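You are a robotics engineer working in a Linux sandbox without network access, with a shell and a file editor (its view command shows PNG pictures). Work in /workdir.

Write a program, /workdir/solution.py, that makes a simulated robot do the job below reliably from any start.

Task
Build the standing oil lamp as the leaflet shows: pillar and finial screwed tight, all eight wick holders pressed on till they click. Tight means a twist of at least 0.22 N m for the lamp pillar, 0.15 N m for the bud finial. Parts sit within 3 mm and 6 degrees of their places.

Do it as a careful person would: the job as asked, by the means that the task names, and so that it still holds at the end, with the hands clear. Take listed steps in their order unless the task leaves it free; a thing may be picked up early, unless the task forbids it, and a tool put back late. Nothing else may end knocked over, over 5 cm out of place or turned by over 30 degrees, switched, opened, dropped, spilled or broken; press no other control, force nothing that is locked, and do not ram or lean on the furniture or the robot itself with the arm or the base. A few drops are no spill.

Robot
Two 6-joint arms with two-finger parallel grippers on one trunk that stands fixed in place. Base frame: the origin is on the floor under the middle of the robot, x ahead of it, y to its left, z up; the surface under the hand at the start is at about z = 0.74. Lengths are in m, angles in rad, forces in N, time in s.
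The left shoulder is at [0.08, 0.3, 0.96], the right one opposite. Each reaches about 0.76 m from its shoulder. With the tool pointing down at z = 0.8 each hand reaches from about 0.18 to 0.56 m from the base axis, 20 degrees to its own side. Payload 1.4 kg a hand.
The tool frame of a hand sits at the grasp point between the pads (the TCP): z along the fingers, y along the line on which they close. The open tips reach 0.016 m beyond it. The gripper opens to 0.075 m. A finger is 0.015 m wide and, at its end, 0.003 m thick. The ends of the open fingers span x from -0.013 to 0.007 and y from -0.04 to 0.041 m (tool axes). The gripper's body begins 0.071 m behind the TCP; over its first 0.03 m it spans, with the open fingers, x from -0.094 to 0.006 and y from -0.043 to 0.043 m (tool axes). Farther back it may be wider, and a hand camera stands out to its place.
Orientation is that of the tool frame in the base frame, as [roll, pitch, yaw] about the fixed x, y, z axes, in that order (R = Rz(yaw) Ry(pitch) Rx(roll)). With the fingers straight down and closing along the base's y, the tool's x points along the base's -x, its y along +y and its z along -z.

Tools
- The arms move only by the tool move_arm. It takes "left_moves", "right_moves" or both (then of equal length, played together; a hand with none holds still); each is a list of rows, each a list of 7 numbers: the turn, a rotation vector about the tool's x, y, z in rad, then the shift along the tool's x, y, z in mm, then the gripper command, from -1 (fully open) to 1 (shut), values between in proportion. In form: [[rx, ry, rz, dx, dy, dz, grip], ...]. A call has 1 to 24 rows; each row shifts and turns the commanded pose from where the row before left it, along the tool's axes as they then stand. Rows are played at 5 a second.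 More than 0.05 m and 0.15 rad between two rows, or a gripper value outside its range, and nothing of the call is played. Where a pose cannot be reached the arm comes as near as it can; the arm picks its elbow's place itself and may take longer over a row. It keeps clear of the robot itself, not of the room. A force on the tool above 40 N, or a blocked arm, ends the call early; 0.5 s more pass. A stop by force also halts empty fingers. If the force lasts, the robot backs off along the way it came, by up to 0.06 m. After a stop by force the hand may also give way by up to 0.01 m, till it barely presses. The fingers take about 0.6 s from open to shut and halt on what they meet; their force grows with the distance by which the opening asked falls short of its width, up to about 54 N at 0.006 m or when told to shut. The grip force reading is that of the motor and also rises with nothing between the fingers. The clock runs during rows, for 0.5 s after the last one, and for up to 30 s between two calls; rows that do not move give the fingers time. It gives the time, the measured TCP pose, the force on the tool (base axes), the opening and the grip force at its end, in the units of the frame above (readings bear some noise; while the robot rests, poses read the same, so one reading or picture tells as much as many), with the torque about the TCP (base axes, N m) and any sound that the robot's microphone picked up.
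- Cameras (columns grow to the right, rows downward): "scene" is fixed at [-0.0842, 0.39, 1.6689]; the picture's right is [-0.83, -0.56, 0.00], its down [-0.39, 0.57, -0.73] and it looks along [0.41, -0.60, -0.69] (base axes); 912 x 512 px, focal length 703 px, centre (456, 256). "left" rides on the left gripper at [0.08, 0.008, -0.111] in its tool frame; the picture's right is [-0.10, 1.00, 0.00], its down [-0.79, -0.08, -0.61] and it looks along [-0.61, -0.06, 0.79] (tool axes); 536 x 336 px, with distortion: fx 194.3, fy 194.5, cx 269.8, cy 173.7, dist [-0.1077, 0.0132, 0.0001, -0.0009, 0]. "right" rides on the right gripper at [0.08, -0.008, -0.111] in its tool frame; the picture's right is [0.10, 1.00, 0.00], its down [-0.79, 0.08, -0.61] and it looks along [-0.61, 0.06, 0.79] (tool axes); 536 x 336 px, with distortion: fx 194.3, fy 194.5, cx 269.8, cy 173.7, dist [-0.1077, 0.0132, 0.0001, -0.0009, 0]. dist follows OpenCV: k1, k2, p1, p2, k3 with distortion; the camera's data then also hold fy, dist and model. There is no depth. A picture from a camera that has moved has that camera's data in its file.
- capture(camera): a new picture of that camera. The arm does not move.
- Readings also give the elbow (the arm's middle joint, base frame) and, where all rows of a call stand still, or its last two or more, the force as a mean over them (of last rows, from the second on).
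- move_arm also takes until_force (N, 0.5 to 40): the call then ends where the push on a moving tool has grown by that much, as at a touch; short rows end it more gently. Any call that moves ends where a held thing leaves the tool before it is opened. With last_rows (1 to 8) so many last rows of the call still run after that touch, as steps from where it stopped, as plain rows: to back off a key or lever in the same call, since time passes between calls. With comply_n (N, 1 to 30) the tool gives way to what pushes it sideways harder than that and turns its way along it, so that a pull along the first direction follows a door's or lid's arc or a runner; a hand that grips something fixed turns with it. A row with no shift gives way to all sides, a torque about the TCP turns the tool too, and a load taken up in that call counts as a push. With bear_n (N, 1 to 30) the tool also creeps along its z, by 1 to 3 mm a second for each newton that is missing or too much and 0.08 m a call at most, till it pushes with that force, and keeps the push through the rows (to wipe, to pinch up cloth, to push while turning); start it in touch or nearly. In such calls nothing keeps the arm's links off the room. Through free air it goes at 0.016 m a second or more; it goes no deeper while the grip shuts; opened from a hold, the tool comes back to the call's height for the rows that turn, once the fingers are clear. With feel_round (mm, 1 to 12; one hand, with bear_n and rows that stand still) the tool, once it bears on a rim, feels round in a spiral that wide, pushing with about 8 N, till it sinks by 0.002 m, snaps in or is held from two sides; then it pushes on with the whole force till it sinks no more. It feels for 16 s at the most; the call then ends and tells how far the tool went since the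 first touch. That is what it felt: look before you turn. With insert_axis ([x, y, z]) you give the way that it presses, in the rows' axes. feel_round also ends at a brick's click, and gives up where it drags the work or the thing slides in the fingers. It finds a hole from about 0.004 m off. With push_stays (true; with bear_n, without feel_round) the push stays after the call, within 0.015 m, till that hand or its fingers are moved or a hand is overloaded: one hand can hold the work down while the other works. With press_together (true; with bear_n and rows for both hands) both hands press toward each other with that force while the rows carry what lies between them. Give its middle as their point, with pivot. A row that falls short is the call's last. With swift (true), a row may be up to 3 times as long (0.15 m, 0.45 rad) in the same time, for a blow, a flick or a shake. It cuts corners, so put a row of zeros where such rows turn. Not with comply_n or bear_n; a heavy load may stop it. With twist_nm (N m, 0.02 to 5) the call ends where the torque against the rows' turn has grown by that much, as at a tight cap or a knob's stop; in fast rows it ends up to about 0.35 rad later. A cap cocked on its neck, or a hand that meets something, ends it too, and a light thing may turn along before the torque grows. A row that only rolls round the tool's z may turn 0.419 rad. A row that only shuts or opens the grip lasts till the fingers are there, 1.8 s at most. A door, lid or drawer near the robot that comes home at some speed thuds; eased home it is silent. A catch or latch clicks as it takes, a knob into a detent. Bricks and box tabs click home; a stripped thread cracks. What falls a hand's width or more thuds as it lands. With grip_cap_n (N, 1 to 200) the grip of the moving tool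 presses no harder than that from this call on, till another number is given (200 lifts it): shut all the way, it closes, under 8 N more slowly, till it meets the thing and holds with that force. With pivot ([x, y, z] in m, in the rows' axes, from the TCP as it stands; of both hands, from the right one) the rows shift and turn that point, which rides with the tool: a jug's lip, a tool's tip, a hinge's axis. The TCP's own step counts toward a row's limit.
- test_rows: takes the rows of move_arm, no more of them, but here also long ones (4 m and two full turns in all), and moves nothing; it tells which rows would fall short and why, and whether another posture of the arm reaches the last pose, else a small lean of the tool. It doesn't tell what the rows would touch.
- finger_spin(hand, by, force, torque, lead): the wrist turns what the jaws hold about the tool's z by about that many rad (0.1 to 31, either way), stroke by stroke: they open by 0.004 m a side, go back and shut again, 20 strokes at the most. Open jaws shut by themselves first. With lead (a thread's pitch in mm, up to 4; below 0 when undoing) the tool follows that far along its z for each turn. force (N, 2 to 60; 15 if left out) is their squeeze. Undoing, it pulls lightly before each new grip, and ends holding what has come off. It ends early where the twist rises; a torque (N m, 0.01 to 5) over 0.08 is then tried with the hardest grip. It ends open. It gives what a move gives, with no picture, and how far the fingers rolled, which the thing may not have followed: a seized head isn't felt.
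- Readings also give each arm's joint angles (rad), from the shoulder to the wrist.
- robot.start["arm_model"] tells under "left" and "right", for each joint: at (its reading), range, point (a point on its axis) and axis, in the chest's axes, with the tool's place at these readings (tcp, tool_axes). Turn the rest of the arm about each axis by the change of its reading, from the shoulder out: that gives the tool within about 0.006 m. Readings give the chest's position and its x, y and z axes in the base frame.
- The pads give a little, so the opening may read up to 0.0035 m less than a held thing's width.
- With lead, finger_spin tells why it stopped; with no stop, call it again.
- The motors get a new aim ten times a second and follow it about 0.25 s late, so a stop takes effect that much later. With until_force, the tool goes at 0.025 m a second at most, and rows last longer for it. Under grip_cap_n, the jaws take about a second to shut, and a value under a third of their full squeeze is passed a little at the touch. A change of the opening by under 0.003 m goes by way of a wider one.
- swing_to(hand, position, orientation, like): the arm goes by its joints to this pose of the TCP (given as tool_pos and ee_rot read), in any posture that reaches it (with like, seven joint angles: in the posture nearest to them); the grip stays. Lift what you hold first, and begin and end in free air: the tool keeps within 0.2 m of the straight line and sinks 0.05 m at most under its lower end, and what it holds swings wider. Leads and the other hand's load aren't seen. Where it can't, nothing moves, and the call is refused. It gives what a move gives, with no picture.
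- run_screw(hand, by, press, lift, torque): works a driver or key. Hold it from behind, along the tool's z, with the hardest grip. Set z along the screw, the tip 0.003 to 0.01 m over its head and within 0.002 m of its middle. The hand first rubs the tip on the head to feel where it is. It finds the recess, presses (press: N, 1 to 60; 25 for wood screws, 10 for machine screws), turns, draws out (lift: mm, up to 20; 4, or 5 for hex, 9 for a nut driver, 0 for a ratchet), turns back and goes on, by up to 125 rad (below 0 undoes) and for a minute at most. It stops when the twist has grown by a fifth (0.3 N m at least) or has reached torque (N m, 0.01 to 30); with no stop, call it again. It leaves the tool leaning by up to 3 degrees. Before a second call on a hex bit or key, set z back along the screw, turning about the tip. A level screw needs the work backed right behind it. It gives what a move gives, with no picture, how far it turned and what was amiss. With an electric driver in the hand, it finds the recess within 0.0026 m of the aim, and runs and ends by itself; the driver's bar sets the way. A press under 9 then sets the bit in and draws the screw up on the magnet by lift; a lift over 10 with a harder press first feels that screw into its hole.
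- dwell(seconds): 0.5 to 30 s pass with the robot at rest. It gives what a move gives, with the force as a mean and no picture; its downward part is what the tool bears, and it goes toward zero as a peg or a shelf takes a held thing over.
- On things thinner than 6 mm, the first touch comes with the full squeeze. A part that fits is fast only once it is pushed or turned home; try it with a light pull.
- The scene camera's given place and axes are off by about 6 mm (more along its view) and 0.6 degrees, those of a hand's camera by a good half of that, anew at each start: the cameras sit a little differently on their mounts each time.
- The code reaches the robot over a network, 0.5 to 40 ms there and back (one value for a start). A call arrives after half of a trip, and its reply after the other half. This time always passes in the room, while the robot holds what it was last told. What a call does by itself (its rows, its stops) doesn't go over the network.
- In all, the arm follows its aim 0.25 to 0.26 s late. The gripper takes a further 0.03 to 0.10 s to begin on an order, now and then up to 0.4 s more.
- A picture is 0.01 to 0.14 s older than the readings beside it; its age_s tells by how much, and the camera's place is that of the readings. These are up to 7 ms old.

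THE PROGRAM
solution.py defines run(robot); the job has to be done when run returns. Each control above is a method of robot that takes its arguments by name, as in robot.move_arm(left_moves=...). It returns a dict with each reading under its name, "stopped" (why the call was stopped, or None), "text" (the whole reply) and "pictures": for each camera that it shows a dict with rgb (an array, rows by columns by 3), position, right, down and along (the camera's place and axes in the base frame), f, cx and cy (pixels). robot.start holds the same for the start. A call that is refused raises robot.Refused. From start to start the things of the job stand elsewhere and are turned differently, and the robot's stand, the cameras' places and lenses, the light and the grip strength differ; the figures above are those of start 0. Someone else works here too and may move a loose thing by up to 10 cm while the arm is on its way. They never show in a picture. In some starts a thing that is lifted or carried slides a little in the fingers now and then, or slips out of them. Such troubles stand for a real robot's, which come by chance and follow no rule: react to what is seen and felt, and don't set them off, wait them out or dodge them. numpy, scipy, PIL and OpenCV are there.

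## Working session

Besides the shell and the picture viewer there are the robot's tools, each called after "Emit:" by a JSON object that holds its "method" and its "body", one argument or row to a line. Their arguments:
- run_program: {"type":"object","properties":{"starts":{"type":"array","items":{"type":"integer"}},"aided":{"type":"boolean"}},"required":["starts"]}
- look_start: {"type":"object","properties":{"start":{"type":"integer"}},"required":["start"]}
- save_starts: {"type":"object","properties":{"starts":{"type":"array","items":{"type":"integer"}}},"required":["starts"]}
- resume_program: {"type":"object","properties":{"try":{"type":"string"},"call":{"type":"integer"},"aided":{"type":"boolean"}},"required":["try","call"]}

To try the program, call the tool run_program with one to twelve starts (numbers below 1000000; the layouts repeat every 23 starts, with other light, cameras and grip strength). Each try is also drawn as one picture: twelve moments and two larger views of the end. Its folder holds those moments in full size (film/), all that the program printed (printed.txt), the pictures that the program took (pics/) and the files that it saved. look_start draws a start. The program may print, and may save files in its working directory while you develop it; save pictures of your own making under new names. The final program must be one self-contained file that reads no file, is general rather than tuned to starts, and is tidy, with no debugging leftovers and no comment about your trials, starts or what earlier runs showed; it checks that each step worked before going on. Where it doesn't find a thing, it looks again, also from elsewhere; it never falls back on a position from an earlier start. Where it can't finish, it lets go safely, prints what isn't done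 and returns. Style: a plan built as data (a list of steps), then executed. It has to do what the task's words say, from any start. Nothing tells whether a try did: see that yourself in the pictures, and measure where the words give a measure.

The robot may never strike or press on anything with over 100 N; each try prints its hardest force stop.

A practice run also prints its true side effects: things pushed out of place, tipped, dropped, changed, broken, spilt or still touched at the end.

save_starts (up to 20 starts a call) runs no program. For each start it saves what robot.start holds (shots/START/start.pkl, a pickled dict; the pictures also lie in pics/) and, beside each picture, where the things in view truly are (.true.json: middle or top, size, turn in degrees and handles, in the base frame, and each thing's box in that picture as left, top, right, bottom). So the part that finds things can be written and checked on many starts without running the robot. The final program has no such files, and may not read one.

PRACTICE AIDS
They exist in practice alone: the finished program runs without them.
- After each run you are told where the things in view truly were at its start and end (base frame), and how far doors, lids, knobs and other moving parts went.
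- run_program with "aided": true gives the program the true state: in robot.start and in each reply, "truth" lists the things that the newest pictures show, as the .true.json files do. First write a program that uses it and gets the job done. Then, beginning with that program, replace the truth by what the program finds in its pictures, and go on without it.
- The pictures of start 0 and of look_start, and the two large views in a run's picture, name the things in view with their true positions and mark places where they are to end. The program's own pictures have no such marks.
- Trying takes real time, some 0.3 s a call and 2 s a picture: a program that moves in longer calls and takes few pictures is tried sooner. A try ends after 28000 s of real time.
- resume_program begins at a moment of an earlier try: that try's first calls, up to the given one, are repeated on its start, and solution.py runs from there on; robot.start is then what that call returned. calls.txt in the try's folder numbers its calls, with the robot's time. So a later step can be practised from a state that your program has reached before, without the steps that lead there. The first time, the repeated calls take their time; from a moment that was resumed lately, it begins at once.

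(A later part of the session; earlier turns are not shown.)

```bash
cd /workdir; cat src/e_bench.py src/f_find.py
```

```text
from d_hand import *


# ---------------------------------------------------------------- the table, the leaflet and the board

class Plan:
    """Maps of the work area as seen from straight above."""

    CELL, ORIGIN, SHAPE = 2 * MM, np.array([0.05, -1.05]), (470, 950)

    @classmethod
    def points(cls, cells, height=0.0):
        xy = cls.ORIGIN + np.asarray(cells) * cls.CELL
        return np.concatenate([xy, np.full(xy.shape[:-1] + (1,), TABLE_Z + height)], -1)

    @classmethod
    def everywhere(cls):
        return cls.points(np.moveaxis(np.indices(cls.SHAPE), 0, -1))

    @classmethod
    def votes(cls, views, masks, height):
        """For each kind of mask, how many views show it at each place of this height. Near views count more."""
        coarse, total = cls.points(np.moveaxis(np.mgrid[2:cls.SHAPE[0]:5, 2:cls.SHAPE[1]:5], 0, -1), height), 0
        for view, kinds in zip(views, masks):
            pixels, weight = (cv2.resize(np.float32(values), cls.SHAPE[::-1])
                              for values in (view.project(coarse), (0.3 / length(coarse - view.eye)) ** 2))
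            total = total + cv2.remap(np.float32(np.dstack(kinds)), pixels, None, cv2.INTER_LINEAR) * weight[..., None]
        return np.moveaxis(total, 2, 0)

    @classmethod
    def lay(cls, score, size):
        """The pose of the rectangle of this size that covers the highest score. Its x points away from the robot."""
        side = max(cls.SHAPE)

        def best(angle):
            axes = turns(2, angle)[:2, :2]
            start = np.array(cls.SHAPE) / 2 - axes @ (side / 2, side / 2)
            turned = cv2.warpAffine(score, np.c_[axes[::-1, ::-1], start[::-1]], (side, side),
                                    flags=cv2.INTER_LINEAR | cv2.WARP_INVERSE_MAP)
            means = cv2.blur(turned, tuple(np.int32(np.array(size[::-1]) / cls.CELL) // 2 * 2 + 1))
            return means.max(), angle, cls.points(start + axes @ np.unravel_index(means.argmax(), means.shape))

        angle = max(map(best, np.arange(-90, 90, 4) * DEG))[1]
        _, angle, middle = max(map(best, angle + np.arange(-3, 3.1, 0.5) * DEG))
        return pose(middle, rot(UP * (angle + np.pi * (along(angle) @ middle < 0))))


def rectangle(size, height=0.0):
    return np.c_[np.array([(-1, -1), (1, -1), (1, 1), (-1, 1)]) * size / 2, np.full(4, height)]


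def inset(frame, size, points):
    """How far points lie within a rectangle."""
    return (np.array(size) / 2 - abs(apply(inverse(frame), points)[..., :2])).min(-1)


def sheet(origin, first, second, cell):
    a, b = grid(*(np.linspace(0, 1, int(length(side) / cell) + 2) for side in (first, second)))
    return np.array(origin) + np.outer(a, first) + np.outer(b, second)


class Bench:
    """What stays where it is: the table with the wall behind it, the leaflet on its stand, and the board."""

    BOARD, BOARD_HEIGHT = (0.086, 0.18), 0.012
    STAND, LEAFLET = (0.2, 0.42), np.array([0.08, 0.0, 0.287])

    def __init__(self, views):
        masks = [(view.table, view.warm, view.pale) for view in views]
        table, warm, pale = Plan.votes(views, masks, 0.0)
        total = table + warm + pale + 0.1
        labels = ndimage.label(grown(table / total > 0.6, -3))[0]
        top = grown(labels == np.bincount(labels[labels > 0]).argmax(), 3)
        middle, self.size, angle = cv2.minAreaRect(np.float32(Plan.points(np.argwhere(top))[:, :2]))
        self.table = pose((*middle, TABLE_Z), rot(UP * angle * DEG))
        within = inset(self.table, self.size, Plan.everywhere()) > 0
        self.stand = Plan.lay(np.float32((pale - table) / total * within), self.STAND)
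        slices = [(table, warm, pale), Plan.votes(views, masks, self.BOARD_HEIGHT)]
        solid = np.min([(warm - 3 * table) / (warm + 3 * table + pale + 0.1) for table, warm, pale in slices], 0)
        self.board = Plan.lay(blur(np.float32(solid * within), 2), self.BOARD)
        (depth, width), (short, long) = self.STAND, self.BOARD
        corner, across = np.array([-depth / 2, -width / 2 - 0.005, 0]), np.array([0, width + 0.01, 0])
        edge = corner + [(0, 0, 0), self.LEAFLET, (depth, 0, 0)]
        self.faces = [apply(self.stand, face) for face in (
            edge, edge + across, np.vstack([edge[:2], edge[1::-1] + across]))]
        back = apply(inverse(self.stand) @ self.table, rectangle(self.size))[:, 0].max()
        self.points = np.vstack([
            apply(self.stand, sheet(corner, across, self.LEAFLET, 0.012)),
            apply(self.stand, sheet(corner, across, (back + depth / 2, 0, 0), 0.03)),
            apply(self.stand, sheet((back + 0.01, -0.8, 0), (0, 1.6, 0), (0, 0, 0.6), 0.03)),
            apply(self.board, sheet((-short / 2, -long / 2, self.BOARD_HEIGHT), (short, 0, 0), (0, long, 0), 0.005))])

    def floor(self, point):
        """The point of the table or the board under a point."""
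        return np.r_[point[:2], TABLE_Z + self.BOARD_HEIGHT * (inset(self.board, self.BOARD, point) > 0)]

    def open_top(self, points):
        """How far points lie from the table's edges and from the leaflet's stand."""
        return np.minimum(inset(self.table, self.size, points), -inset(self.stand, self.STAND, points))

    def evidence(self, view):
        """For each pixel: 1 where a part is, -1 where none is, 0 where the picture does not tell.

        The first layer speaks of places lower than the board's top, which it may hide; the second of all above.
        """
        result = np.float32(view.warm | ~grown(grown(~view.table & ~view.warm & ~view.pale, -4), 8))
        beyond = ~view.region(apply(self.table, rectangle(self.size)))
        for face in self.faces:
            beyond |= view.region(face)
        result[grown(beyond, 2)] = 0
        shades = edge_image(view)
        contrast = length(shades - np.median(shades[view.table], 0)) if view.table.any() else 0 * result
        halo = grown(view.table, 2) & (contrast < 0.45 * cv2.dilate(contrast, np.ones((5, 5))))
        result[view.table | halo] = -1
        top, bottom = (view.region(apply(self.board, rectangle(self.BOARD, z))) for z in (self.BOARD_HEIGHT, 0))
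        result[grown(top | bottom, 2) & (result > 0)] = 0
        low, wood = result.copy(), grown(top & (view.warm | view.pale), -2)
        if wood.sum() > 100:
            weight, shades = np.float32(wood), np.log(blur(view.rgb, 0.6) + 6)
            for _ in range(3):
                usual = blur(shades * weight[..., None], 10) / (blur(weight, 10)[..., None] + 1e-6)
                odd = (abs(shades - usual).max(-1) > 0.16) & wood
                weight = np.float32(wood & ~odd) + 0.01 * wood
            result[wood] = np.where(grown(grown(odd, 2), -2), 1, -1)[wood]
        return np.dstack([low, result])
from e_bench import *
from scipy.optimize import linear_sum_assignment


# ---------------------------------------------------------------- finding the parts

class Finder:
    """Explains what several views show of brass by the silhouettes of parts."""

    def __init__(self, bench, views):
        self.bench, self.views = bench, views
        self.evidence = [bench.evidence(view) for view in views]

    def explain(self, thing):
        """Take a known thing out of the evidence."""
        for view, evidence in zip(self.views, self.evidence):
            if view.inside(view.project(thing.points)).any():
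                covered = thing.shape.paint(view, thing.frame, np.zeros(2), view.table.shape[::-1])
                evidence[grown(covered, 2)[..., None] & (evidence > 0)] = 0

    def spots(self):
        """Middles and radii of the lumps that no view sees through, the widest first."""
        places, found = Plan.everywhere(), []
        on_board = inset(self.bench.board, Bench.BOARD, places)
        for layer, (floor, where) in enumerate([(0.0, on_board < 0), (Bench.BOARD_HEIGHT, on_board > -0.004)]):
            masks = [(evidence[..., layer] > 0, evidence[..., layer] < 0) for evidence in self.evidence]
            full, empty = Plan.votes(self.views, masks, floor + 0.009)
            solid = (full > 2.5 * empty + 0.5) & where & (self.bench.open_top(places) > -0.02)
            depth = blur(np.float32(ndimage.distance_transform_edt(solid)), 1) * Plan.CELL
            for cell in np.argwhere((depth == ndimage.maximum_filter(depth, 7)) & (depth > 3.2 * MM)):
                found.append((depth[tuple(cell)], Plan.points(cell, floor)))
        return sorted(found, key=lambda spot: -spot[0])

    def best_views(self, point, count=8):
        told = [np.mean(abs(sample(evidence, view.project(point + grid_of(0.012, 0.006))))) / length(view.eye - point)
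                for view, evidence in zip(self.views, self.evidence)]
        return [k for k in np.argsort(told)[::-1][:count] if told[k] > 0]

    def score(self, shape, frame, chosen, shifts=np.zeros((1, 3))):
        """For shifts of a part: the area that it explains less what it wrongly covers, and that as a share."""
        points = apply(frame, shape.skin)
        middle, cell = points.mean(0), max(shape.radius / 6, 2.5 * MM)
        gain, told, total = np.zeros(len(shifts)), np.zeros(len(shifts)), 1e-9
        for k in chosen:
            view = self.views[k]
            distance = length(middle - view.eye)
            across = (points - view.eye) @ np.linalg.svd((middle - view.eye)[None])[2][1:].T
            across *= (distance / length(points - view.eye))[:, None]
            kept = np.unique(np.floor(across / cell) @ (1, 4096), return_index=True)[1]
            moves = view.project(middle + shifts) - view.project(middle)
            values = sample(self.evidence[k], view.project(points[kept]) + moves[:, None])
            values = np.where(points[kept, 2] < TABLE_Z + Bench.BOARD_HEIGHT, values[..., 0], values[..., 1])
            gain += np.sum(values, 1) * cell ** 2 / distance
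            told += np.sum(abs(values), 1) * cell ** 2 / distance
            total += len(kept) * cell ** 2 / distance
        return gain, gain / np.maximum(told, 0.4 * total)

    def match(self, shape, frames, chosen, reach):
        """The best of some poses, each shifted over the table: its gain, its share and the pose."""
        def best(frame, reach, step):
            shifts = grid_of(reach, step)
            gain, share = self.score(shape, frame, chosen, shifts)
            return gain.max(), share[gain.argmax()], shifted(frame, shifts[gain.argmax()])

        frame = max((best(frame, reach, reach / 3) for frame in frames), key=lambda found: found[0])[2]
        return best(frame, reach / 3, reach / 12)

    def guesses(self, radius, point):
        """Every part, in every rest, that may make a lump of this radius here. The best comes first."""
        chosen, found = self.best_views(point + 0.01 * UP), []
        for shape in SHAPES if chosen else ():
            if not 0.45 * shape.radius - 2 * MM < radius < shape.radius + 0.012:
                continue
            for rest in shape.rests():
                period = 360 // shape.beaks if shape.beaks else 1 if abs(rest[2, 2]) > 0.99 else 360
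                frames = shifted(turns(2, np.arange(0, period, min(period / 10, 20)) * DEG)[:period] @ rest, point)
                gain, share, frame = self.match(shape, frames, chosen, 0.009)
                found.append((gain * max(share, 0) * (1 if rest[2, 2] > 0.99 else 0.75), share, frame, shape))
        return sorted(found, key=lambda guess: -guess[0])

    def shows(self, thing):
        """From 1, where the views show the thing in its place, to -1, where they show that place empty."""
        return self.score(thing.shape, thing.frame, self.best_views(thing.middle))[1][0]

    def find(self, wanted):
        """Things of the wanted shapes as far as they are seen, and whatever else stands about."""
        lumps = []
        for _ in range(2):
            for radius, point in self.spots():
                guesses = [guess for guess in self.guesses(radius, point) if guess[1] > 0.1]
                if guesses and guesses[0][1] > 0.4:
                    lumps.append(guesses)
                    self.explain(Thing(guesses[0][3], guesses[0][2]))
        choice = [[next((guess for guess in lump if guess[3] is shape), None) for shape in wanted] for lump in lumps]
        worth = np.array([[guess[0] / lump[0][0] * lump[0][1] if guess else 0 for guess in row]
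                          for lump, row in zip(lumps, choice)]).reshape(len(lumps), len(wanted))
        taken = {i: choice[i][j] for i, j in zip(*linear_sum_assignment(-worth)) if worth[i, j] > 0.25}
        return ([Thing(guess[3], guess[2]) for guess in taken.values()],
                [Thing(lump[0][3], lump[0][2]) for i, lump in enumerate(lumps) if i not in taken])


def grid_of(reach, step):
    """Level shifts in a square."""
    steps = np.arange(-reach, reach + step / 2, step)
    return np.column_stack(grid(steps, steps, [0.0]))


def hand_pixels(view):
    """Where the hand shows in its own camera's picture."""
    if not hasattr(view, "hand"):
        fingers = [(block + (0, view.gap / 2, 0)) * (1, side, 1) for block in FINGER.blocks for side in (1, -1)]
        region = np.zeros(view.table.shape, np.uint8)
        for block in fingers + PALM.blocks[:1]:
            cv2.fillConvexPoly(region, cv2.convexHull(np.int32(view.project(apply(view.tool, block)))), 1)
        view.hand = np.float32(grown(region, 4) & ~view.table & ~view.warm & ~view.pale)
    return view.hand


def depth_image(view, things):
    """How far off the nearest of some things is at each pixel."""
    points = np.vstack([thing.points for thing in things] + [np.zeros((0, 3))])
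    pixels, depth = view.project(points), np.full(view.table.shape, 9, np.float32)
    seen = view.inside(pixels, 0)
    np.minimum.at(depth, tuple(np.int32(pixels[seen] + 0.5).T[::-1]), length(points[seen] - view.eye))
    return cv2.erode(depth, np.ones((7, 7)))


def fit(things, views, turn, shift, others=(), turns_to_try=(0.0,), reach=4, axes=np.eye(3)):
    """Move things as one till their outlines lie on the edges in the views. Returns the share of outline found.

    turn and shift tell how far off they may be, about and along the axes. Other things may hide them.
    """
    both, pivot = np.kron(np.eye(2), axes), things[0].middle
    prior = both / np.maximum(np.r_[turn, shift], 1e-6) ** 2 @ both.T
    depths = [[depth_image(view, [other for other in (*things, *others) if other is not thing]) for thing in things]
              for view in views]

    def outlines(view, hiding, motion):
        """Points of the things as they stand now that will lie on the outline after a motion."""
        found = []
        for thing, depth in zip(things, hiding):
            local, normals, spans = thing.shape.outline(view, motion @ thing.frame)
            points = apply(motion @ thing.frame, local)
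            pixels = view.project(points)
            seen = (sample(hand_pixels(view), pixels - 2 * normals) < 0.5) & (
                sample(depth, pixels) > length(points - view.eye) - 0.007)
            found.append((apply(thing.frame, local[seen]), normals[seen], spans[seen]))
        return view, *map(np.concatenate, zip(*found))

    def settle(motion, total, reaches):
        sights = [outlines(view, hiding, motion) for view, hiding in zip(views, depths)]
        for reach in reaches:
            normal, pull, hits, count = prior.copy(), -prior @ total, 0.0, 20.0
            for view, points, normals, spans in sights:
                points = apply(motion, points)
                pixels = view.project(points)
                offset, clear = find_edges(view, pixels, normals, reach)
                gain = np.sum((view.project(points + 1e-4 * np.eye(3)[:, None]) - pixels) * normals, 2).T / 1e-4
                rows = np.c_[np.cross(points - apply(motion, pivot), gain), gain]
                weight = spans * clear / (1 + (offset / (0.35 * reach)) ** 2) ** 2
                normal += (rows.T * weight) @ rows
                pull += (rows.T * weight) @ offset
                hits, count = hits + np.sum(spans * clear / (1 + offset ** 4)), count + spans.sum()
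            change = np.linalg.solve(normal, pull)
            motion, total = shifted(turn_about(apply(motion, pivot), change[:3]) @ motion, change[3:]), total + change
        return motion, total, hits / count

    tries = [settle(turn_about(pivot, UP * turn), np.zeros(6), (reach, reach, 3, 3, 2, 2)) for turn in turns_to_try]
    motion, _, share = settle(*max(tries, key=lambda state: state[2])[:2], (2, 2, 2))
    for thing in things:
        thing.frame = motion @ thing.frame
    return share
```

```bash
cd /workdir; cat src/g_plan.py src/h_scene.py
```

```text
from f_find import *
from scipy.sparse.csgraph import dijkstra


# ---------------------------------------------------------------- choosing grasps and ways

class Space:
    """What one arm can do among given obstacles, with a given opening and load."""

    FREE = 0.02

    def __init__(self, model, points, gap, load=None):
        self.model, self.points, self.gap, self.load = model, points, gap, load

    def room(self, q):
        room = np.where(self.model.margin(q) > DEG, own_clearance(self.model, q, self.gap), -1.0)
        free = room > -0.01
        room[free] = np.minimum(room[free], clearance(self.model, q[free], self.gap, self.points, self.load))
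        return room

    def room_at(self, tools):
        q, margin = self.model.postures(tools)
        return np.where(margin > DEG, self.room(q), -1.0)

    def cost(self, tools, lifts, close=np.zeros((0, 3))):
        """How awkward tool poses are, with the lifts from them; inf where they cannot be done.

        The points in close are known better than the rest and may be passed more closely.
        """
        flat = tools.reshape(-1, 4, 4)
        postures = [self.model.postures(raised(flat, lift)) for lift in lifts]
        margin = np.min([margin for _, margin in postures], 0)
        cost = np.where(margin > 1.5 * DEG, 3 * np.exp(-np.maximum(margin, 0) / (6 * DEG)), np.inf)
        checks = [(lambda q: own_clearance(self.model, q, self.gap), 2 * MM, 2 * MM),
                  (lambda q: clearance(self.model, q, self.gap, close), 0.3 * MM, 1.5 * MM),
                  (lambda q: clearance(self.model, q, self.gap, self.points), 1 * MM, 4 * MM)]
        for check, least, scale in checks:
            room = np.full(len(flat), np.inf)
            for q, _ in postures:
                alive = np.isfinite(cost) & (room > least)
                room[alive] = np.minimum(room[alive], check(q[alive]))
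            cost += np.where(room > least, 4 * np.exp((least - np.maximum(room, least)) / scale), np.inf)
        return cost.reshape(tools.shape[:-2])

    def way_out(self, tool):
        """Poses on a way from this one into free air, in a few straight legs."""
        way, distances = [tool], np.arange(0, 0.16, 0.008)
        while len(way) < 4 and self.room_at(way[-1][None])[0] < self.FREE:
            tool, ends = way[-1], []
            back, inward = -tool[:3, 2], unit((self.model.base - tool[:3, 3]) * (1, 1, 0))
            for direction in (UP + back, UP, back, UP + inward, 0.3 * UP + inward, UP - inward):
                for swing in (0, 3, 7):
                    line = np.array([shifted(turn_about(tool[:3, 3], np.cross(UP, inward) * swing * distance) @ tool,
                                             unit(direction) * distance) for distance in distances])
                    room = self.room_at(line)
                    worst = np.minimum.accumulate(np.minimum(room, 0.005))
                    worth = np.minimum(room, self.FREE + 0.002) - (0.04 + 0.01 * swing) * distances + 6 * (worst - worst[0])
                    ends.append((worth.max(), worth.argmax(), line[worth.argmax()]))
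                    if worth.max() > self.FREE - 0.003:
                        break
            _, steps, end = max(ends, key=lambda end: end[0])
            if not steps:
                break
            way.append(end)
        return way

    def line(self, first, last, step):
        """Postures between two, so that no corner of the hand goes further than a step."""
        corners = apply_each(self.model.forward(np.linspace(first, last, 4))[0], hand_corners(self.gap))
        return np.linspace(first, last, int(length(np.diff(corners, axis=0)).sum(0).max() / step) + 2)

    def route(self, start, goal):
        """The postures at the corners of a free way, and the least room on it. None if there is no way."""
        tools = self.model.tools(np.linspace(start, goal, 5))[0]
        index, inward, up = grid(range(5), (-0.12, -0.05, 0, 0.05, 0.12, 0.2, 0.3), (0, 0.04, 0.09, 0.15, 0.24))
        shifts = unit((self.model.base - tools[index, :3, 3]) * (1, 1, 0)) * inward[:, None] + np.outer(up, UP)
        vias = np.clip(self.model.postures(shifted(tools[index], shifts))[0], *self.model.limits.T + [[0.07], [-0.07]])
        vias, ends = vias[self.model.margin(vias) > 3 * DEG], np.array([start, goal])
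        room = self.room(np.vstack([ends, vias]))
        for wanted in (self.FREE - 0.003, 0.009, 0.004):
            usable = np.r_[True, True, room[2:] > wanted + 0.003]
            nodes, needs = np.vstack([ends, vias])[usable], np.minimum(room[usable] - 0.001, wanted)
            places = self.model.forward(nodes)[0][:, :3, 3]
            costs = length(places[:, None] - places) + 0.05 * length(nodes[:, None] - nodes) + 0.03
            checked = {}
            while len(checked) < 400:
                total, before = dijkstra(costs, indices=0, return_predecessors=True)
                if not np.isfinite(total[1]):
                    break
                path = [1]
                while path[0]:
                    path.insert(0, before[path[0]])
                for a, b in zip(path, path[1:]):
                    if (a, b) not in checked:
                        checked[a, b] = self.room(self.line(nodes[a], nodes[b], 0.012)).min()
                    if checked[a, b] < min(needs[a], needs[b]):
                        costs[a, b] = costs[b, a] = np.inf
                        break
                else:
                    return nodes[path], [checked[edge] for edge in zip(path, path[1:])]
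        return None


class Grasps:
    """The ways to hold a part: tool poses in its frame, by kind (rows) and by turn about its axis (columns)."""

    SPINS = np.arange(0, 360, 12) * DEG

    def __init__(self, shape, upright=True, grip=None):
        height, self.width = grip or (shape.grip_height, shape.grip_width)
        if upright:
            heights = (height, 0.09, 0.112) if shape is PILLAR and not grip else (height,)
            firm = grid(heights, np.arange(-25, 81, 5), [0.009])
            stretched = grid(heights[-1] + np.array([0.004, 0.008]), np.arange(48, 63, 2), (0.009, 0.012))
            self.height, tilt, depth = np.hstack([firm, stretched])
            self.firm = np.arange(len(tilt)) < len(firm[0])
            self.cost = ((tilt - 20) / 40) ** 2 + 20 * (self.height - height) + 3 * ~self.firm + 200 * (depth - 0.009)
        else:
            height, self.width = (0.021, 0.0236) if shape is PILLAR else (min(height, shape.height / 2), self.width)
            self.height, tilt, depth = grid([height], np.arange(-180, 180, 5), (0.009, 0.012, 0.0145))
            self.firm, self.cost = np.zeros(len(tilt), bool), 200 * (depth - 0.009)
        self.tilt = tilt * DEG
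        kinds = tool_turns(0 * tilt, self.tilt)
        self.kinds = shifted(kinds, np.outer(self.height, UP) - kinds[:, :3, 2] * depth[:, None])
        lean = (tilt - np.clip(tilt, -25, 45)) * DEG * (not upright)
        self.leans = shifted(turns(1, lean), np.outer(abs(np.sin(lean)) * shape.base_radius, UP))
        tips_at = np.arctan2(shape.base_radius, 0.4 * min(shape.height, 0.07))
        self.lean_cost = np.where(abs(lean) < 0.8 * tips_at, 5 * (lean / tips_at) ** 2, np.inf)

    def tools(self, frame, leaning=False):
        """Tool poses on a part at a pose. Leaning, a part that lay is set down on its rim as nearly upright as may be."""
        return frame @ turns(2, self.SPINS) @ (self.leans @ self.kinds if leaning else self.kinds)[:, None]
from g_plan import *


# ---------------------------------------------------------------- keeping track of the work

class Scene:
    """The hands, the bench and the parts, as last seen."""

    PARKED = np.array([-50, -25, 115, 70, 90, 0]) * DEG
    # bearing toward the other arm, reach, height, yaw and tilt of the tool
    TOUR = np.array([(-10, 0.22, 0.98, 50, 5), (-45, 0.24, 0.99, 20, 22), (-35, 0.26, 0.93, -35, 8),
                     (-15, 0.29, 1.02, 0, 30), (0, 0.29, 0.93, -55, 12), (15, 0.22, 0.99, -20, 18),
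                     (25, 0.32, 0.95, 40, 25), (50, 0.33, 0.98, 0, 32), (42, 0.30, 1.0, -45, 20),
                     (30, 0.30, 0.93, 0, -8)])

    def __init__(self, robot):
        self.hands = [Hand(robot, side) for side in ("right", "left")]
        self.map, self.bench, self.tours = TableMap(), None, 0
        self.lamp, self.loose, self.strays = [], [], []
        self.unused = [*SHAPES, *[HOLDER] * 7]

    def others(self, *without):
        return [thing for thing in self.lamp + self.loose + self.strays if thing not in without]

    def space(self, hand, gap=None, without=()):
        """The room that a hand has while the other one is parked."""
        other = self.hands[self.hands[0] is hand].model
        tool, skeleton = other.tools(self.PARKED)
        limbs = np.linspace(np.vstack([other.base - 0.08 * UP, skeleton[:-1]]), skeleton, 8).reshape(-1, 1, 3)
        clouds = [apply(tool, hand_corners(Hand.OPEN)), (limbs + grid_of(0.04, 0.04)).reshape(-1, 3)]
        clouds += [thing.points for thing in self.others(*without)] + ([self.bench.points] if self.bench else [])
        return Space(hand.model, np.vstack(clouds), gap or hand.gap, hand.load)

    def travel(self, hand, tool):
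        self.park(self.hands[self.hands[0] is hand])
        hand.travel(self.space(hand), tool)

    def park(self, hand):
        if abs(hand.q - self.PARKED).max() > 8 * DEG:
            hand.travel(self.space(hand), hand.model.tools(self.PARKED)[0])

    def look(self, hand):
        view = hand.picture()
        if self.bench:
            self.map.register(view)
            hand.slack, hand.offset = view.slack, np.eye(4)
        if hand.load:
            hand.load.frame = view.tool @ hand.load.in_hand
        return view

    def tour(self):
        """Views of the whole table, each time from somewhat different places."""
        views, change = [], (0, 1, -1)[self.tours % 3] * np.array([8, 0.03, -0.02, 10, 4])
        bearing, reach, height, yaw, tilt = (self.TOUR + change).T
        self.tours += 1
        for hand in self.hands:
            model = hand.model
            places = model.base * (1, 1, 0) + apply_each(turns(2, model.mirror * bearing * DEG),
                                                         np.c_[reach, 0 * reach, height][:, None])[:, 0]
            tools = shifted(tool_turns(model.mirror * (bearing + yaw) * DEG, tilt * DEG), places)
            for tool in tools[self.space(hand, Hand.OPEN).room_at(tools) > Space.FREE]:
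                self.travel(hand, tool)
                hand.open_to(Hand.OPEN)
                views.append(self.look(hand))
            self.park(hand)
            views.append(self.look(hand))
        return views

    def survey(self):
        """Find the lamp and all parts that are not yet on it."""
        for hand in self.hands:
            self.park(hand)
        for _ in range(3):
            views = self.tour()
            if not self.bench:
                if self.map.calibrate(views) < 300:
                    continue
                self.bench = Bench(views)
            finder = Finder(self.bench, views)
            if self.lamp:
                self.follow_lamp(finder)
            self.loose, self.strays = finder.find(self.unused)
            if len(self.loose) == len(self.unused):
                break
        if not self.bench:
            raise Trouble("the table cannot be made out")

    def follow_lamp(self, finder):
        chosen = finder.best_views(self.lamp[0].middle)
        for reach in (0.1, 0.03, 0.008):
            shifts = grid_of(reach, reach / 5)
            gain = sum(finder.score(part.shape, part.frame, chosen, shifts)[0] for part in self.lamp)
            for part in self.lamp:
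                part.frame = shifted(part.frame, shifts[gain.argmax()])
        self.fit_lamp([finder.views[k] for k in chosen[:4]], 5 * MM)
        for part in self.lamp:
            finder.explain(part)

    def viewpoints(self, hand, point, radius):
        """Two poses from which a place is seen well, from directions far apart."""
        spin, tilt, distance = grid(np.arange(-90, 91, 15), np.arange(-15, 56, 10), (0.06, 0.1, 0.15, 0.21))
        tools = tool_turns(heading(point - hand.model.base) + spin * DEG, tilt * DEG)
        ahead = np.c_[np.full(len(spin), 0.012 + 0.55 * radius), 0 * spin, distance + 0.3 * radius]
        tools = shifted(tools, point - apply_each(tools, ahead[:, None])[:, 0])
        space = self.space(hand)
        free = hand.model.postures(tools)[1] > 6 * DEG
        free[free] = space.room_at(tools[free]) > Space.FREE + 0.002
        tools = tools[free]
        if not len(tools):
            raise Trouble("no place to look from")
        eyes = (tools @ hand.model.mount)[:, :3, 3]
        blockers = thin(space.points[length(space.points - point) > radius + 0.012], 0.01)
        cost = length(eyes - point) + 0.2 * (segment_distance(blockers, point, eyes[:, None]).min(1) < 0.012)
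        ways = unit(eyes - point)
        apart = np.minimum(np.arccos(np.clip(ways @ ways.T, -1, 1)), 45 * DEG)
        q = hand.model.postures(tools)[0]
        effort = length(q - q[:, None]) + 0.3 * length(q - hand.q)[:, None]
        pair = np.unravel_index(np.argmin(cost + cost[:, None] - 0.25 * apart + 0.03 * effort), apart.shape)
        return tools[list(pair)]

    def examine(self, hand, point, radius):
        views = []
        for tool in self.viewpoints(hand, point, radius):
            self.travel(hand, tool)
            views.append(self.look(hand))
        return views

    def inspect(self, hand, thing):
        """Look closely at a loose thing and at what stands round it. Returns the views."""
        views = self.examine(hand, thing.middle, thing.shape.radius)
        self.fit_loose(thing, views, 5 * MM)
        finder = Finder(self.bench, views)
        near = [other for other in self.others() if length(other.position - thing.position) < 0.15]
        if finder.shows(thing) < 0.4 or min(map(finder.shows, near)) < -0.5:
            raise Trouble("things are not where they were")
        for other in self.others():
            finder.explain(other)
        if any(radius > 5 * MM and length(point - thing.position) < 0.15 for radius, point in finder.spots()):
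            raise Trouble("something stands where nothing stood")
        return views

    def fit_loose(self, thing, views, doubt):
        beaks, rough = thing.shape.beaks, doubt > 3 * MM
        yaws = np.arange(0, 360 / beaks, 8) * DEG if beaks and rough else (0.0,)
        return fit([thing], views, 0.1 * UP * (beaks > 0 or not thing.upright), (doubt, doubt, 0.2 * MM),
                   self.others(thing), yaws, 6 if rough else 4)

    def fit_held(self, hand, view):
        """A held part can slide and swing between the pads. Unless it plainly has, the picture only refines its pose."""
        thing, across = hand.load, view.tool[:3, 1]
        held = Thing(thing.shape, view.tool @ thing.in_hand)
        axes = pose_from_axes(0, np.cross(across, held.frame[:3, 2]), across, held.frame[:3, 2])[:3, :3]
        yaw = 3 * (thing.shape.beaks > 0)
        thing.frame = held.frame
        share = fit([thing], [view], np.array([0.15, 0.3, yaw]) * DEG, np.full(3, 0.2 * MM), reach=5, axes=axes)
        free = fit([held], [view], np.array([0.3, 3, yaw]) * DEG, np.array([1.5, 0.3, 1.5]) * MM, reach=8, axes=axes)
        if free > share + 0.08:
            thing.frame = held.frame
        thing.in_hand = inverse(view.tool) @ thing.frame
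        return max(share, free)

    def part(self, shape):
        return next(part for part in self.lamp if part.shape is shape)

    def on_dish(self, dish):
        """A dish on the lamp with the holders on it."""
        return [dish] + [part for part in self.lamp if part.shape is HOLDER
                         and abs(part.position[2] - dish.position[2]) < 0.01]

    def fit_lamp(self, views, doubt=2 * MM, held=()):
        """Refit the lamp's place and the turn of its dishes, and fit each view to the lamp in return."""
        others = [*self.loose, *held]
        share = fit(self.lamp, views, (0, 0, 0), (doubt, doubt, 0), others, reach=5)
        self.fit_dishes(views, others)
        for view in views:
            seen = [Thing(part.shape, part.frame) for part in self.lamp]
            fit(seen, [view], (0.15 * DEG, 0.15 * DEG, 0), np.full(3, 0.3 * MM), others, reach=3)
            view.offset = self.lamp[0].frame @ inverse(seen[0].frame)
        return share

    def fit_dishes(self, views, others):
        for dish in (part for part in self.lamp if part.shape.beaks):
            group, yaw = self.on_dish(dish), dish.yaw
            seen = [Thing(part.shape, part.frame) for part in group]
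            fit(seen, views, 0.1 * UP, np.full(3, MM), others + [part for part in self.lamp if part not in group],
                np.arange(-15, 16, 3) * DEG)
            for part in group:
                part.frame = turn_about(dish.position, UP * (seen[0].yaw - yaw)) @ part.frame
```

```bash
cd /workdir; cat src/i_build.py
```

```text
from h_scene import *


# ---------------------------------------------------------------- taking parts up and putting them down

HOVER, PICK_ROOM, RELEASE_ROOM = 0.03, 0.01, 0.007


class Move:
    """The best way for a hand to take a thing to a place, given the costs of grasps there and here."""

    def __init__(self, hand, thing, grasps, here, there, place, turn_cost=0.0):
        spins = np.arange(len(Grasps.SPINS))
        total = here[:, :, None] + there[:, None] + (turn_cost + 0.0 * spins)[spins - spins[:, None]]
        kind, first, last = np.unravel_index(total.argmin(), total.shape)
        self.hand, self.thing, self.width, self.cost = hand, thing, grasps.width, total.min()
        self.grasp = turns(2, Grasps.SPINS[first]) @ grasps.kinds[kind]
        self.end = place @ turns(2, Grasps.SPINS[last]) @ grasps.leans[kind] @ turns(2, -Grasps.SPINS[first])


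def cheapest(moves):
    return min((move for move in moves if np.isfinite(move.cost)), key=lambda move: move.cost, default=None)


class Handling(Scene):
    """Picking and placing on the table."""

    def pick_costs(self, hand, thing, grasps, frame=None):
        frame = thing.frame if frame is None else frame
        space = self.space(hand, grasps.width + PICK_ROOM, [thing])
        return grasps.cost[:, None] + space.cost(grasps.tools(frame), (0, HOVER), apply(frame, thing.shape.cloud))

    def free_spots(self, thing, hands):
        """Places on the table with room round them for a thing, the handiest for some hands first."""
        spots = np.column_stack(grid(np.arange(0.24, 0.6, 0.02), np.arange(-0.6, 0.61, 0.02), [TABLE_Z]))
        room = np.min([self.bench.open_top(spots), -inset(self.bench.board, Bench.BOARD, spots) + 0.02]
                      + [length((spots - other.position)[:, :2]) - other.shape.radius for other in self.others(thing)], 0)
        room -= thing.shape.radius
        reach = np.max([abs(length((spots - hand.model.base)[:, :2]) - 0.36) for hand in hands], 0)
        cost, found = reach - 1.5 * np.minimum(room, 0.08) + 0.05 * length(spots - thing.position), []
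        for k in np.argsort(cost):
            if room[k] > 0.02 and all(length(spots[k] - other) > 0.05 for other in found):
                found.append(spots[k])
        return [pose(spot) for spot in found[:10]]

    def relay(self, thing, onward=None, hands=()):
        """A move that stands a thing on a free spot, from which it can go onward."""
        grasps, found = Grasps(thing.shape, thing.upright), []
        for hand in self.hands:
            here = self.pick_costs(hand, thing, grasps)
            space = self.space(hand, grasps.width + RELEASE_ROOM, [thing])
            for spot in self.free_spots(thing, [hand, *hands]) if np.isfinite(here.min()) else ():
                there = space.cost(grasps.tools(spot, True), (0, HOVER)) + grasps.lean_cost[:, None]
                move = Move(hand, thing, grasps, here, there, spot)
                if onward and np.isfinite(move.cost):
                    move.cost += min(then.cost for then in onward(thing, spot))
                found.append(move)
                if move.cost < here.min() + 6:
                    break
        return cheapest(found)

    def grip(self, hand, tool, width):
        """Go down to a pose from just above it, and shut the fingers on something of this width."""
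        hand.settle(raised(tool, 0.8 * HOVER), 1.5 * MM)
        if hand.lower(tool, 0.01) > 3.5 * MM:
            raise Trouble("the fingers met something")
        hand.shut()
        if abs(hand.gap + MM - width) > 2.5 * MM:
            hand.open_to(width + PICK_ROOM)
            raise Trouble("the fingers did not close on the part")

    def pick(self, move):
        hand, thing = move.hand, move.thing
        hand.open_to(move.width + PICK_ROOM)
        self.travel(hand, raised(thing.frame @ move.grasp, HOVER))
        if self.fit_loose(thing, [self.look(hand)], 2 * MM) < 0.25:
            raise Trouble(f"the {thing.shape.name} is not where it was")
        tool = thing.frame @ move.grasp
        self.grip(hand, tool, move.width)
        off = inverse(hand.tool) @ tool
        thing.in_hand = pose(off[:3, 3] * (1, 0, 1), rot(rotvec(off) * (0, 1, 0))) @ inverse(move.grasp)
        self.loose.remove(thing)
        hand.load = thing
        hand.go(raised(tool, HOVER))
        self.fit_held(hand, self.look(hand))

    def release(self, hand):
        hand.relax()
        hand.open_to(hand.gap + MM + RELEASE_ROOM)

    def put_down(self, hand, end):
        thing = hand.load
        self.travel(hand, raised(end @ inverse(thing.in_hand), HOVER))
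        self.fit_held(hand, self.look(hand))
        tool = end @ inverse(thing.in_hand)
        hand.settle(raised(tool, 0.015), 2 * MM)
        if hand.lower(tool, 4 * MM, 6 * MM, 2 * MM, 2 * MM) > 6 * MM:
            hand.go(raised(tool, HOVER))
            raise Trouble(f"the {thing.shape.name} came down on something")
        stood = hand.tool @ thing.in_hand
        self.release(hand)
        thing.frame = pose(self.bench.floor(stood[:3, 3]), rot(UP * heading(stood[:, 0])))
        self.loose.append(thing)
        hand.go(raised(tool, HOVER))

    def fetch(self, shape, onward, hands):
        """Take up a part of this shape so that it can go onward, by way of a free spot if need be."""
        inspected = None
        for _ in range(8):
            things = [thing for thing in self.loose if thing.shape is shape]
            if not things:
                raise Trouble(f"no {shape.name} is to be seen")
            things.sort(key=lambda thing: (thing is not inspected, not thing.upright, min(
                length(thing.position - hand.model.base) for hand in hands)))
            move, direct = self.next_move(things, onward, hands)
            if (move.thing, move.hand) != (inspected, self.looker):
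                inspected, self.looker = move.thing, move.hand
                self.inspect(move.hand, move.thing)
                continue
            self.pick(move)
            if direct:
                return move
            self.put_down(move.hand, move.end)
            self.looker = None
        raise Trouble(f"the {shape.name} cannot be brought within reach")

    def next_move(self, things, onward, hands):
        """The easiest move for one of some things, and whether it takes the thing all the way."""
        found = []
        for thing in things:
            direct = cheapest(onward(thing, thing.frame)) if thing.upright else None
            relay = None if direct and direct.cost < 8 else self.relay(thing, onward, hands)
            if relay:
                relay.cost += 2
            found += [(move, move is direct) for move in (direct, relay) if move]
            if any(move.cost < 12 for move, _ in found):
                break
        if not found:
            raise Trouble(f"the {things[0].shape.name} cannot be grasped")
        return min(found, key=lambda entry: entry[0].cost)


# ---------------------------------------------------------------- building the lamp

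def runs(space, tools, cost):
    """For each grasp, through how many further spins it can be turned clockwise."""
    q = space.model.postures(tools)[0]
    step = (cost < 6) & np.roll(cost < 6, 1, 1) & (abs(q - np.roll(q, 1, 1)).max(-1) < 35 * DEG)
    return np.cumprod([np.roll(step, k, 1) for k in range(15)], 0).sum(0)


def interpolate(place, places, rows):
    return np.array([np.interp(place, places, column) for column in np.transpose(rows)])


class Builder(Handling):
    """The steps of the plan."""

    # in mm, away from the camera and across its view
    SEARCH = np.array([(0, 0, 0), (0, 0, 0), (3, 0, 0), (-3, 0, 0), (0, 2.5, 0), (0, -2.5, 0), (6, 0, 0), (-6, 0, 0),
                       (4, 3, 0), (-4, -3, 0), (4, -3, 0), (-4, 3, 0), (0, 0, 0)])
    RUBS = np.array([(3.5, 0, 0), (-3.5, 0, 0), (0, 3, 0), (0, -3, 0)])
    FREE_THREAD, PITCH = 5 * MM, 1.25 * MM
    looker = None

    def onward(self, shape, place, lift, turn_cost=0.0, turning=False):
        """How parts can go to a place on the lamp: the hands that reach it, and a function that rates the moves."""
        grasps, costs = Grasps(shape), {}
        for hand in self.hands:
            space, tools = self.space(hand, grasps.width + RELEASE_ROOM), grasps.tools(place)
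            cost = np.full(tools.shape[:2], np.inf)
            cost[grasps.firm] = space.cost(tools[grasps.firm], (0, lift / 2, lift))
            if turning:
                cost += 1.5 * np.maximum(6 - runs(space, tools, cost), 0)
            if np.isfinite(cost.min()):
                costs[hand] = cost

        def moves(thing, frame):
            return [Move(hand, thing, grasps, self.pick_costs(hand, thing, grasps, frame), cost, place, turn_cost)
                    for hand, cost in costs.items()]

        return moves, costs

    def join(self, part, frame):
        part.frame, part.in_hand = frame, None
        self.lamp.append(part)
        self.unused.remove(part.shape)

    def look_at_lamp(self, hand):
        view = self.look(hand)
        if hand.load:
            self.fit_held(hand, view)
        if self.fit_lamp([view], held=[hand.load] if hand.load else []) < 0.2:
            raise Trouble("the lamp is not where it was")
        hand.offset = view.offset
        view.tool, view.camera = view.offset @ view.tool, view.offset @ view.camera
        return view

    def find_foot(self):
        self.survey()
        foot = next((thing for thing in self.loose if thing.shape is FOOT), None)
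        if not foot:
            raise Trouble("the foot is not to be seen")
        self.inspect(min(self.hands, key=lambda hand: length(foot.position - hand.model.base)), foot)
        self.loose.remove(foot)
        self.join(foot, pose(self.bench.floor(foot.position)))

    def seat(self, height, yaw):
        return pose(self.lamp[0].position + height * UP, rot(UP * yaw))

    def entries(self, hand, place, rim, depth):
        """Lower the held part over a rod or pin whose tip is rim above the part's place, again and again.

        Each time that it goes in by about depth, the tool's pose for the place is given out. place is a function,
        since the place may shift with each look at the lamp.
        """
        self.travel(hand, raised(place() @ inverse(hand.load.in_hand), rim + 0.014))
        tip = rim - 1.2 * MM
        for k, offset in enumerate(self.SEARCH):
            if k < 2 or k % 2 == 0:
                view = self.look_at_lamp(hand)
                axes = turns(2, heading(hand.load.position - view.eye))[:3, :3] * MM
            tool = shifted(place() @ inverse(hand.load.in_hand), axes @ offset)
            hand.settle(raised(tool, rim + 0.01))
            height = rim - depth + hand.lower(raised(tool, rim - depth), depth + 3 * MM, 4 * MM, 3 * MM, 2 * MM)
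            tip, pressing = max(tip, height), raised(tool, height - 3.5 * MM)
            for rub in self.RUBS if height > tip - 0.8 * depth else ():
                if "snap" not in hand.sounds and hand.tool[2, 3] - tool[2, 3] > height - 2.3 * MM:
                    hand.go(shifted(pressing, axes @ rub))
            if height > tip - 0.8 * depth and "snap" not in hand.sounds:
                height = rim - depth + hand.lower(raised(tool, rim - depth), 0.1, 4 * MM, 3 * MM, 2 * MM, guided=True)
            if height < tip - 0.55 * depth or "snap" in hand.sounds:
                yield tool
            hand.go(raised(tool, rim + 0.014))
        raise Trouble(f"the {hand.load.shape.name} does not go on")

    def mount(self, shape, height, screwed=False):
        """Slide a part down the rod, or start it on the rod's thread."""
        height += self.FREE_THREAD * screwed
        rim = max(part.position[2] + part.shape.height for part in self.lamp if part.shape in (FOOT, PILLAR)) - TABLE_Z - height
        aligned = shape is THREE_DISH
        turn_cost = np.where(np.arange(len(Grasps.SPINS)) % 2 * aligned, np.inf, 0.0)
        reference = (lambda: self.part(FIVE_DISH).yaw) if aligned else (lambda: 0.0)
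        moves, costs = self.onward(shape, self.seat(height, reference()), rim + 0.014, turn_cost, screwed)
        if not costs:
            raise Trouble("no hand reaches the lamp")
        before = reference()
        move = self.fetch(shape, moves, list(costs))
        hand, part, yaw = move.hand, move.thing, heading(move.end[:, 0]) - before

        def place():
            return self.seat(height, yaw + reference())

        tool = next(self.entries(hand, place, rim, 4 * MM if screwed else 0.01))
        if screwed:
            self.start_thread(hand, tool, place()[:3, 3])
        else:
            hand.lower(tool, 0.1, 4 * MM, 4 * MM, 6 * MM, guided=True)
        self.release(hand)
        self.join(part, place())
        self.check_seat(hand, part)

    def start_thread(self, hand, tool, axis):
        arc = np.array([turn_about(axis, -UP * angle) @ raised(tool, -3 * MM) for angle in np.arange(1, 13) * 7.5 * DEG])
        free = Space(hand.model, self.space(hand).points, hand.gap).room_at(arc) > 2 * MM
        hand.go(*arc[:np.cumprod(free).sum()])

    def check_seat(self, hand, part):
        """Back off, and see that a part sits where it belongs."""
        hand.go(*self.space(hand).way_out(hand.tool)[1:])
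        view, seen = self.look_at_lamp(hand), Thing(part.shape, part.frame)
        share = fit([seen], [view], (0, 0, 0), (0, 0, 3 * MM), self.others(part))
        self.checked = share, (seen.position - part.position)[2]

    def press_holder(self, shape):
        """Press a holder on a free pin of a dish, the furthest that a hand can serve."""
        dish = self.part(shape)
        for _ in range(4):
            taken = [part.position for part in self.on_dish(dish)]
            pins = [pin for pin in shape.pins if length(apply(dish.frame, pin) - taken).min() > 0.01]
            base = min((hand.model.base for hand in self.hands), key=lambda base: length(base - dish.position))
            pins.sort(key=lambda pin: -length(apply(dish.frame, pin) - base))
            for pin in pins:
                moves, costs = self.onward(HOLDER, pose(apply(dish.frame, pin)), 0.024)
                if costs and min(cost.min() for cost in costs.values()) < 5:
                    return self.press_on(self.fetch(HOLDER, moves, list(costs)), dish, pin)
            away = wrap(heading(base - dish.position) - heading(apply(dish.frame, pins[-1]) - dish.position))
            self.turn_dish(dish, np.sign(away) * 48 * DEG)
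        raise Trouble("no hand reaches the pin")

    def press_on(self, move, dish, pin):
        hand, holder = move.hand, move.thing

        def place():
            return pose(apply(dish.frame, pin), move.end[:3, :3])

        for tool in self.entries(hand, place, 6 * MM, 4 * MM):
            if "snap" not in hand.sounds:
                hand.lower(tool, 0.01, 0.012, 8 * MM, 2 * MM, guided=True)
            if "snap" in hand.sounds:
                break
        self.release(hand)
        self.join(holder, place())
        hand.go(raised(tool, 0.024))
        self.check_seat(hand, holder)

    def turn_dish(self, dish, angle):
        """Turn a dish on the rod by one of its holders."""
        grasps, group, found = Grasps(HOLDER), self.on_dish(dish), []
        turn = turn_about(dish.position, UP * angle)
        for hand in self.hands:
            space = self.space(hand, grasps.width + PICK_ROOM, group)
            for holder in group[1:]:
                tools = grasps.tools(holder.frame)
                cost = self.pick_costs(hand, holder, grasps) + space.cost(turn @ tools, (0, HOVER))
                cost[~grasps.firm] = np.inf
                found.append((cost.min(), hand, holder, inverse(holder.frame) @ tools.reshape(-1, 4, 4)[cost.argmin()]))
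        cost, hand, holder, grasp = min(found, key=lambda entry: entry[0], default=(np.inf,) * 4)
        if not np.isfinite(cost):
            raise Trouble(f"the {dish.shape.name} cannot be turned")
        goal = dish.yaw + angle
        hand.open_to(grasps.width + PICK_ROOM)
        self.travel(hand, raised(holder.frame @ grasp, HOVER))
        self.look_at_lamp(hand)
        self.grip(hand, holder.frame @ grasp, grasps.width)
        angle, tool = wrap(goal - dish.yaw), hand.tool
        arc = [turn_about(dish.position, UP * part) for part in np.linspace(0, angle, int(abs(angle) / 0.1) + 2)[1:]]
        hand.go(*(turn @ tool for turn in arc))
        for part in group:
            part.frame = arc[-1] @ part.frame
        self.release(hand)
        hand.go(raised(hand.tool, HOVER))
        self.look_at_lamp(hand)

    def beak_offset(self):
        """How far the upper dish must turn to have a beak over one of the lower dish."""
        upper, lower = self.part(THREE_DISH), self.part(FIVE_DISH)
        hand = min(self.hands, key=lambda hand: length(upper.position - hand.model.base))
        self.fit_lamp(self.examine(hand, (upper.position + lower.position) / 2, FIVE_DISH.radius))
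        return wrap(lower.yaw - upper.yaw, 24 * DEG)

    def align_dishes(self):
        for _ in range(5):
            offset = self.beak_offset()
            if abs(offset) < 2.5 * DEG:
                return
            self.turn_dish(self.part(THREE_DISH), offset)
        raise Trouble("the beaks are not in line")

    def stroke(self, part, grip):
        """The hand, the grasp and the angle of the best stroke for screwing a part in."""
        grasps, found = Grasps(part.shape, grip=grip), []
        tools = grasps.tools(pose(part.position))[grasps.firm]
        for hand in self.hands:
            space = self.space(hand, grasps.width + RELEASE_ROOM, [part])
            cost = space.cost(tools, (-self.FREE_THREAD, 3 * MM), part.points)
            count = runs(space, tools, cost)
            for kind, spin in np.argwhere(count > 0):
                for steps in range(1, count[kind, spin] + 1):
                    worst = cost[kind, spin - np.arange(steps + 1)].max()
                    found.append((worst + 0.3 * grasps.cost[kind] + 20 / steps, hand, tools[kind, spin], steps))
        if not found:
            raise Trouble(f"the {part.shape.name} cannot be turned")
        _, hand, tool, steps = min(found, key=lambda entry: entry[0])
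        return hand, shifted(tool, -part.position), steps * Grasps.SPINS[1]

    def tighten(self, shape, height, grip, torque):
        """Screw a part in, stroke by stroke, till the twist exceeds that of an empty stroke by the torque."""
        part = self.part(shape)
        hand, grasp, span = self.stroke(part, grip)
        angles, leads, idle = np.arange(0, span + DEG, 12 * DEG), [], []

        def tool(angle):
            return shifted(turns(2, -angle) @ grasp, part.position)

        def swing(*stops):
            hand.go(*map(tool, stops), leads=[interpolate(angle, angles, leads) for angle in stops])

        hand.open_to(grip[1] + RELEASE_ROOM)
        self.travel(hand, tool(0))
        self.look_at_lamp(hand)
        hand.settle(tool(0))
        for angle in angles:
            hand.go(tool(angle))
            hand.learn(tool(angle))
            leads.append(hand.lead.copy())
            idle.append(hand.twist)
        angle, idle = span, ndimage.median_filter(idle, 5)
        for _ in range(int(8 * 2 * np.pi / span)):
            swing(*np.linspace(angle, 0, int(angle / 0.14) + 2)[1:])
            self.look_at_lamp(hand)
            hand.settle(tool(0), MM)
            leads[:] = np.array(leads) + np.outer(np.exp(-angles / 0.5), hand.lead - leads[0])
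            hand.shut()
            if abs(hand.gap + MM - grip[1]) > 3 * MM:
                hand.open_to(grip[1] + PICK_ROOM)
                raise Trouble(f"the fingers did not close on the {shape.name}")
            angle, twists = 0.0, [0.0, 0.0]
            while angle < span - DEG and min(twists[-2:]) < torque:
                loose = part.position[2] - TABLE_Z - height > 0.6 * self.PITCH
                step = min((48 if loose else 16 if twists[-1] < 0.5 * torque else 4) * DEG, span - angle)
                part.frame = raised(part.frame, -min(self.PITCH * step / (2 * np.pi), part.position[2] - TABLE_Z - height))
                swing(*np.linspace(angle, angle + step, int(step / 0.14) + 2)[1:])
                angle += step
                twists.append(hand.twist - np.interp(angle, angles, idle))
            self.release(hand)
            if min(twists[-2:]) >= torque:
                return self.check_seat(hand, part)
        raise Trouble(f"the {shape.name} does not come tight")

    def park_hands(self):
        for hand in self.hands:
            self.park(hand)

    def let_go(self):
        """Stand on the table whatever is held, and take the hands out of the way."""
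        for hand in self.hands:
            thing = hand.load
            if thing:
                hand.go(*self.space(hand).way_out(hand.tool)[1:])
                thing.frame = hand.tool @ thing.in_hand
                ends = np.array([spot @ turns(2, Grasps.SPINS) for spot in self.free_spots(thing, [hand])]).reshape(-1, 4, 4)
                cost = self.space(hand).cost(ends @ inverse(thing.in_hand), (0, HOVER))
                self.put_down(hand, ends[cost.argmin()])
            elif hand.grip > 0:
                hand.open_to(hand.gap + PICK_ROOM)
        self.park_hands()


# ---------------------------------------------------------------- the plan

MARGIN = 1.5
PLAN = [
    ("find the foot", Builder.find_foot),
    ("slide the drip plate on", Builder.mount, DRIP_PLATE, 0.032),
    ("slide the knop on", Builder.mount, KNOP, 0.056),
    ("slide the ribbed ring on", Builder.mount, RING, 0.086),
    ("start the pillar", Builder.mount, PILLAR, 0.104, True),
    ("screw the pillar tight", Builder.tighten, PILLAR, 0.104, (0.0386, 0.0344), 0.22 * MARGIN),
    ("slide the five-beaked dish on", Builder.mount, FIVE_DISH, 0.144),
    *[(f"press holder {k} on the five-beaked dish", Builder.press_holder, FIVE_DISH) for k in range(1, 6)],
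    ("slide the baluster on", Builder.mount, BALUSTER, 0.168),
    ("slide the three-beaked dish on", Builder.mount, THREE_DISH, 0.2),
    *[(f"press holder {k} on the three-beaked dish", Builder.press_holder, THREE_DISH) for k in range(1, 4)],
    ("bring the beaks in line", Builder.align_dishes),
    ("start the finial", Builder.mount, FINIAL, 0.222, True),
    ("screw the finial tight", Builder.tighten, FINIAL, 0.222, (0.025, 0.026), 0.15 * MARGIN),
    ("take the hands away", Builder.park_hands),
]
```

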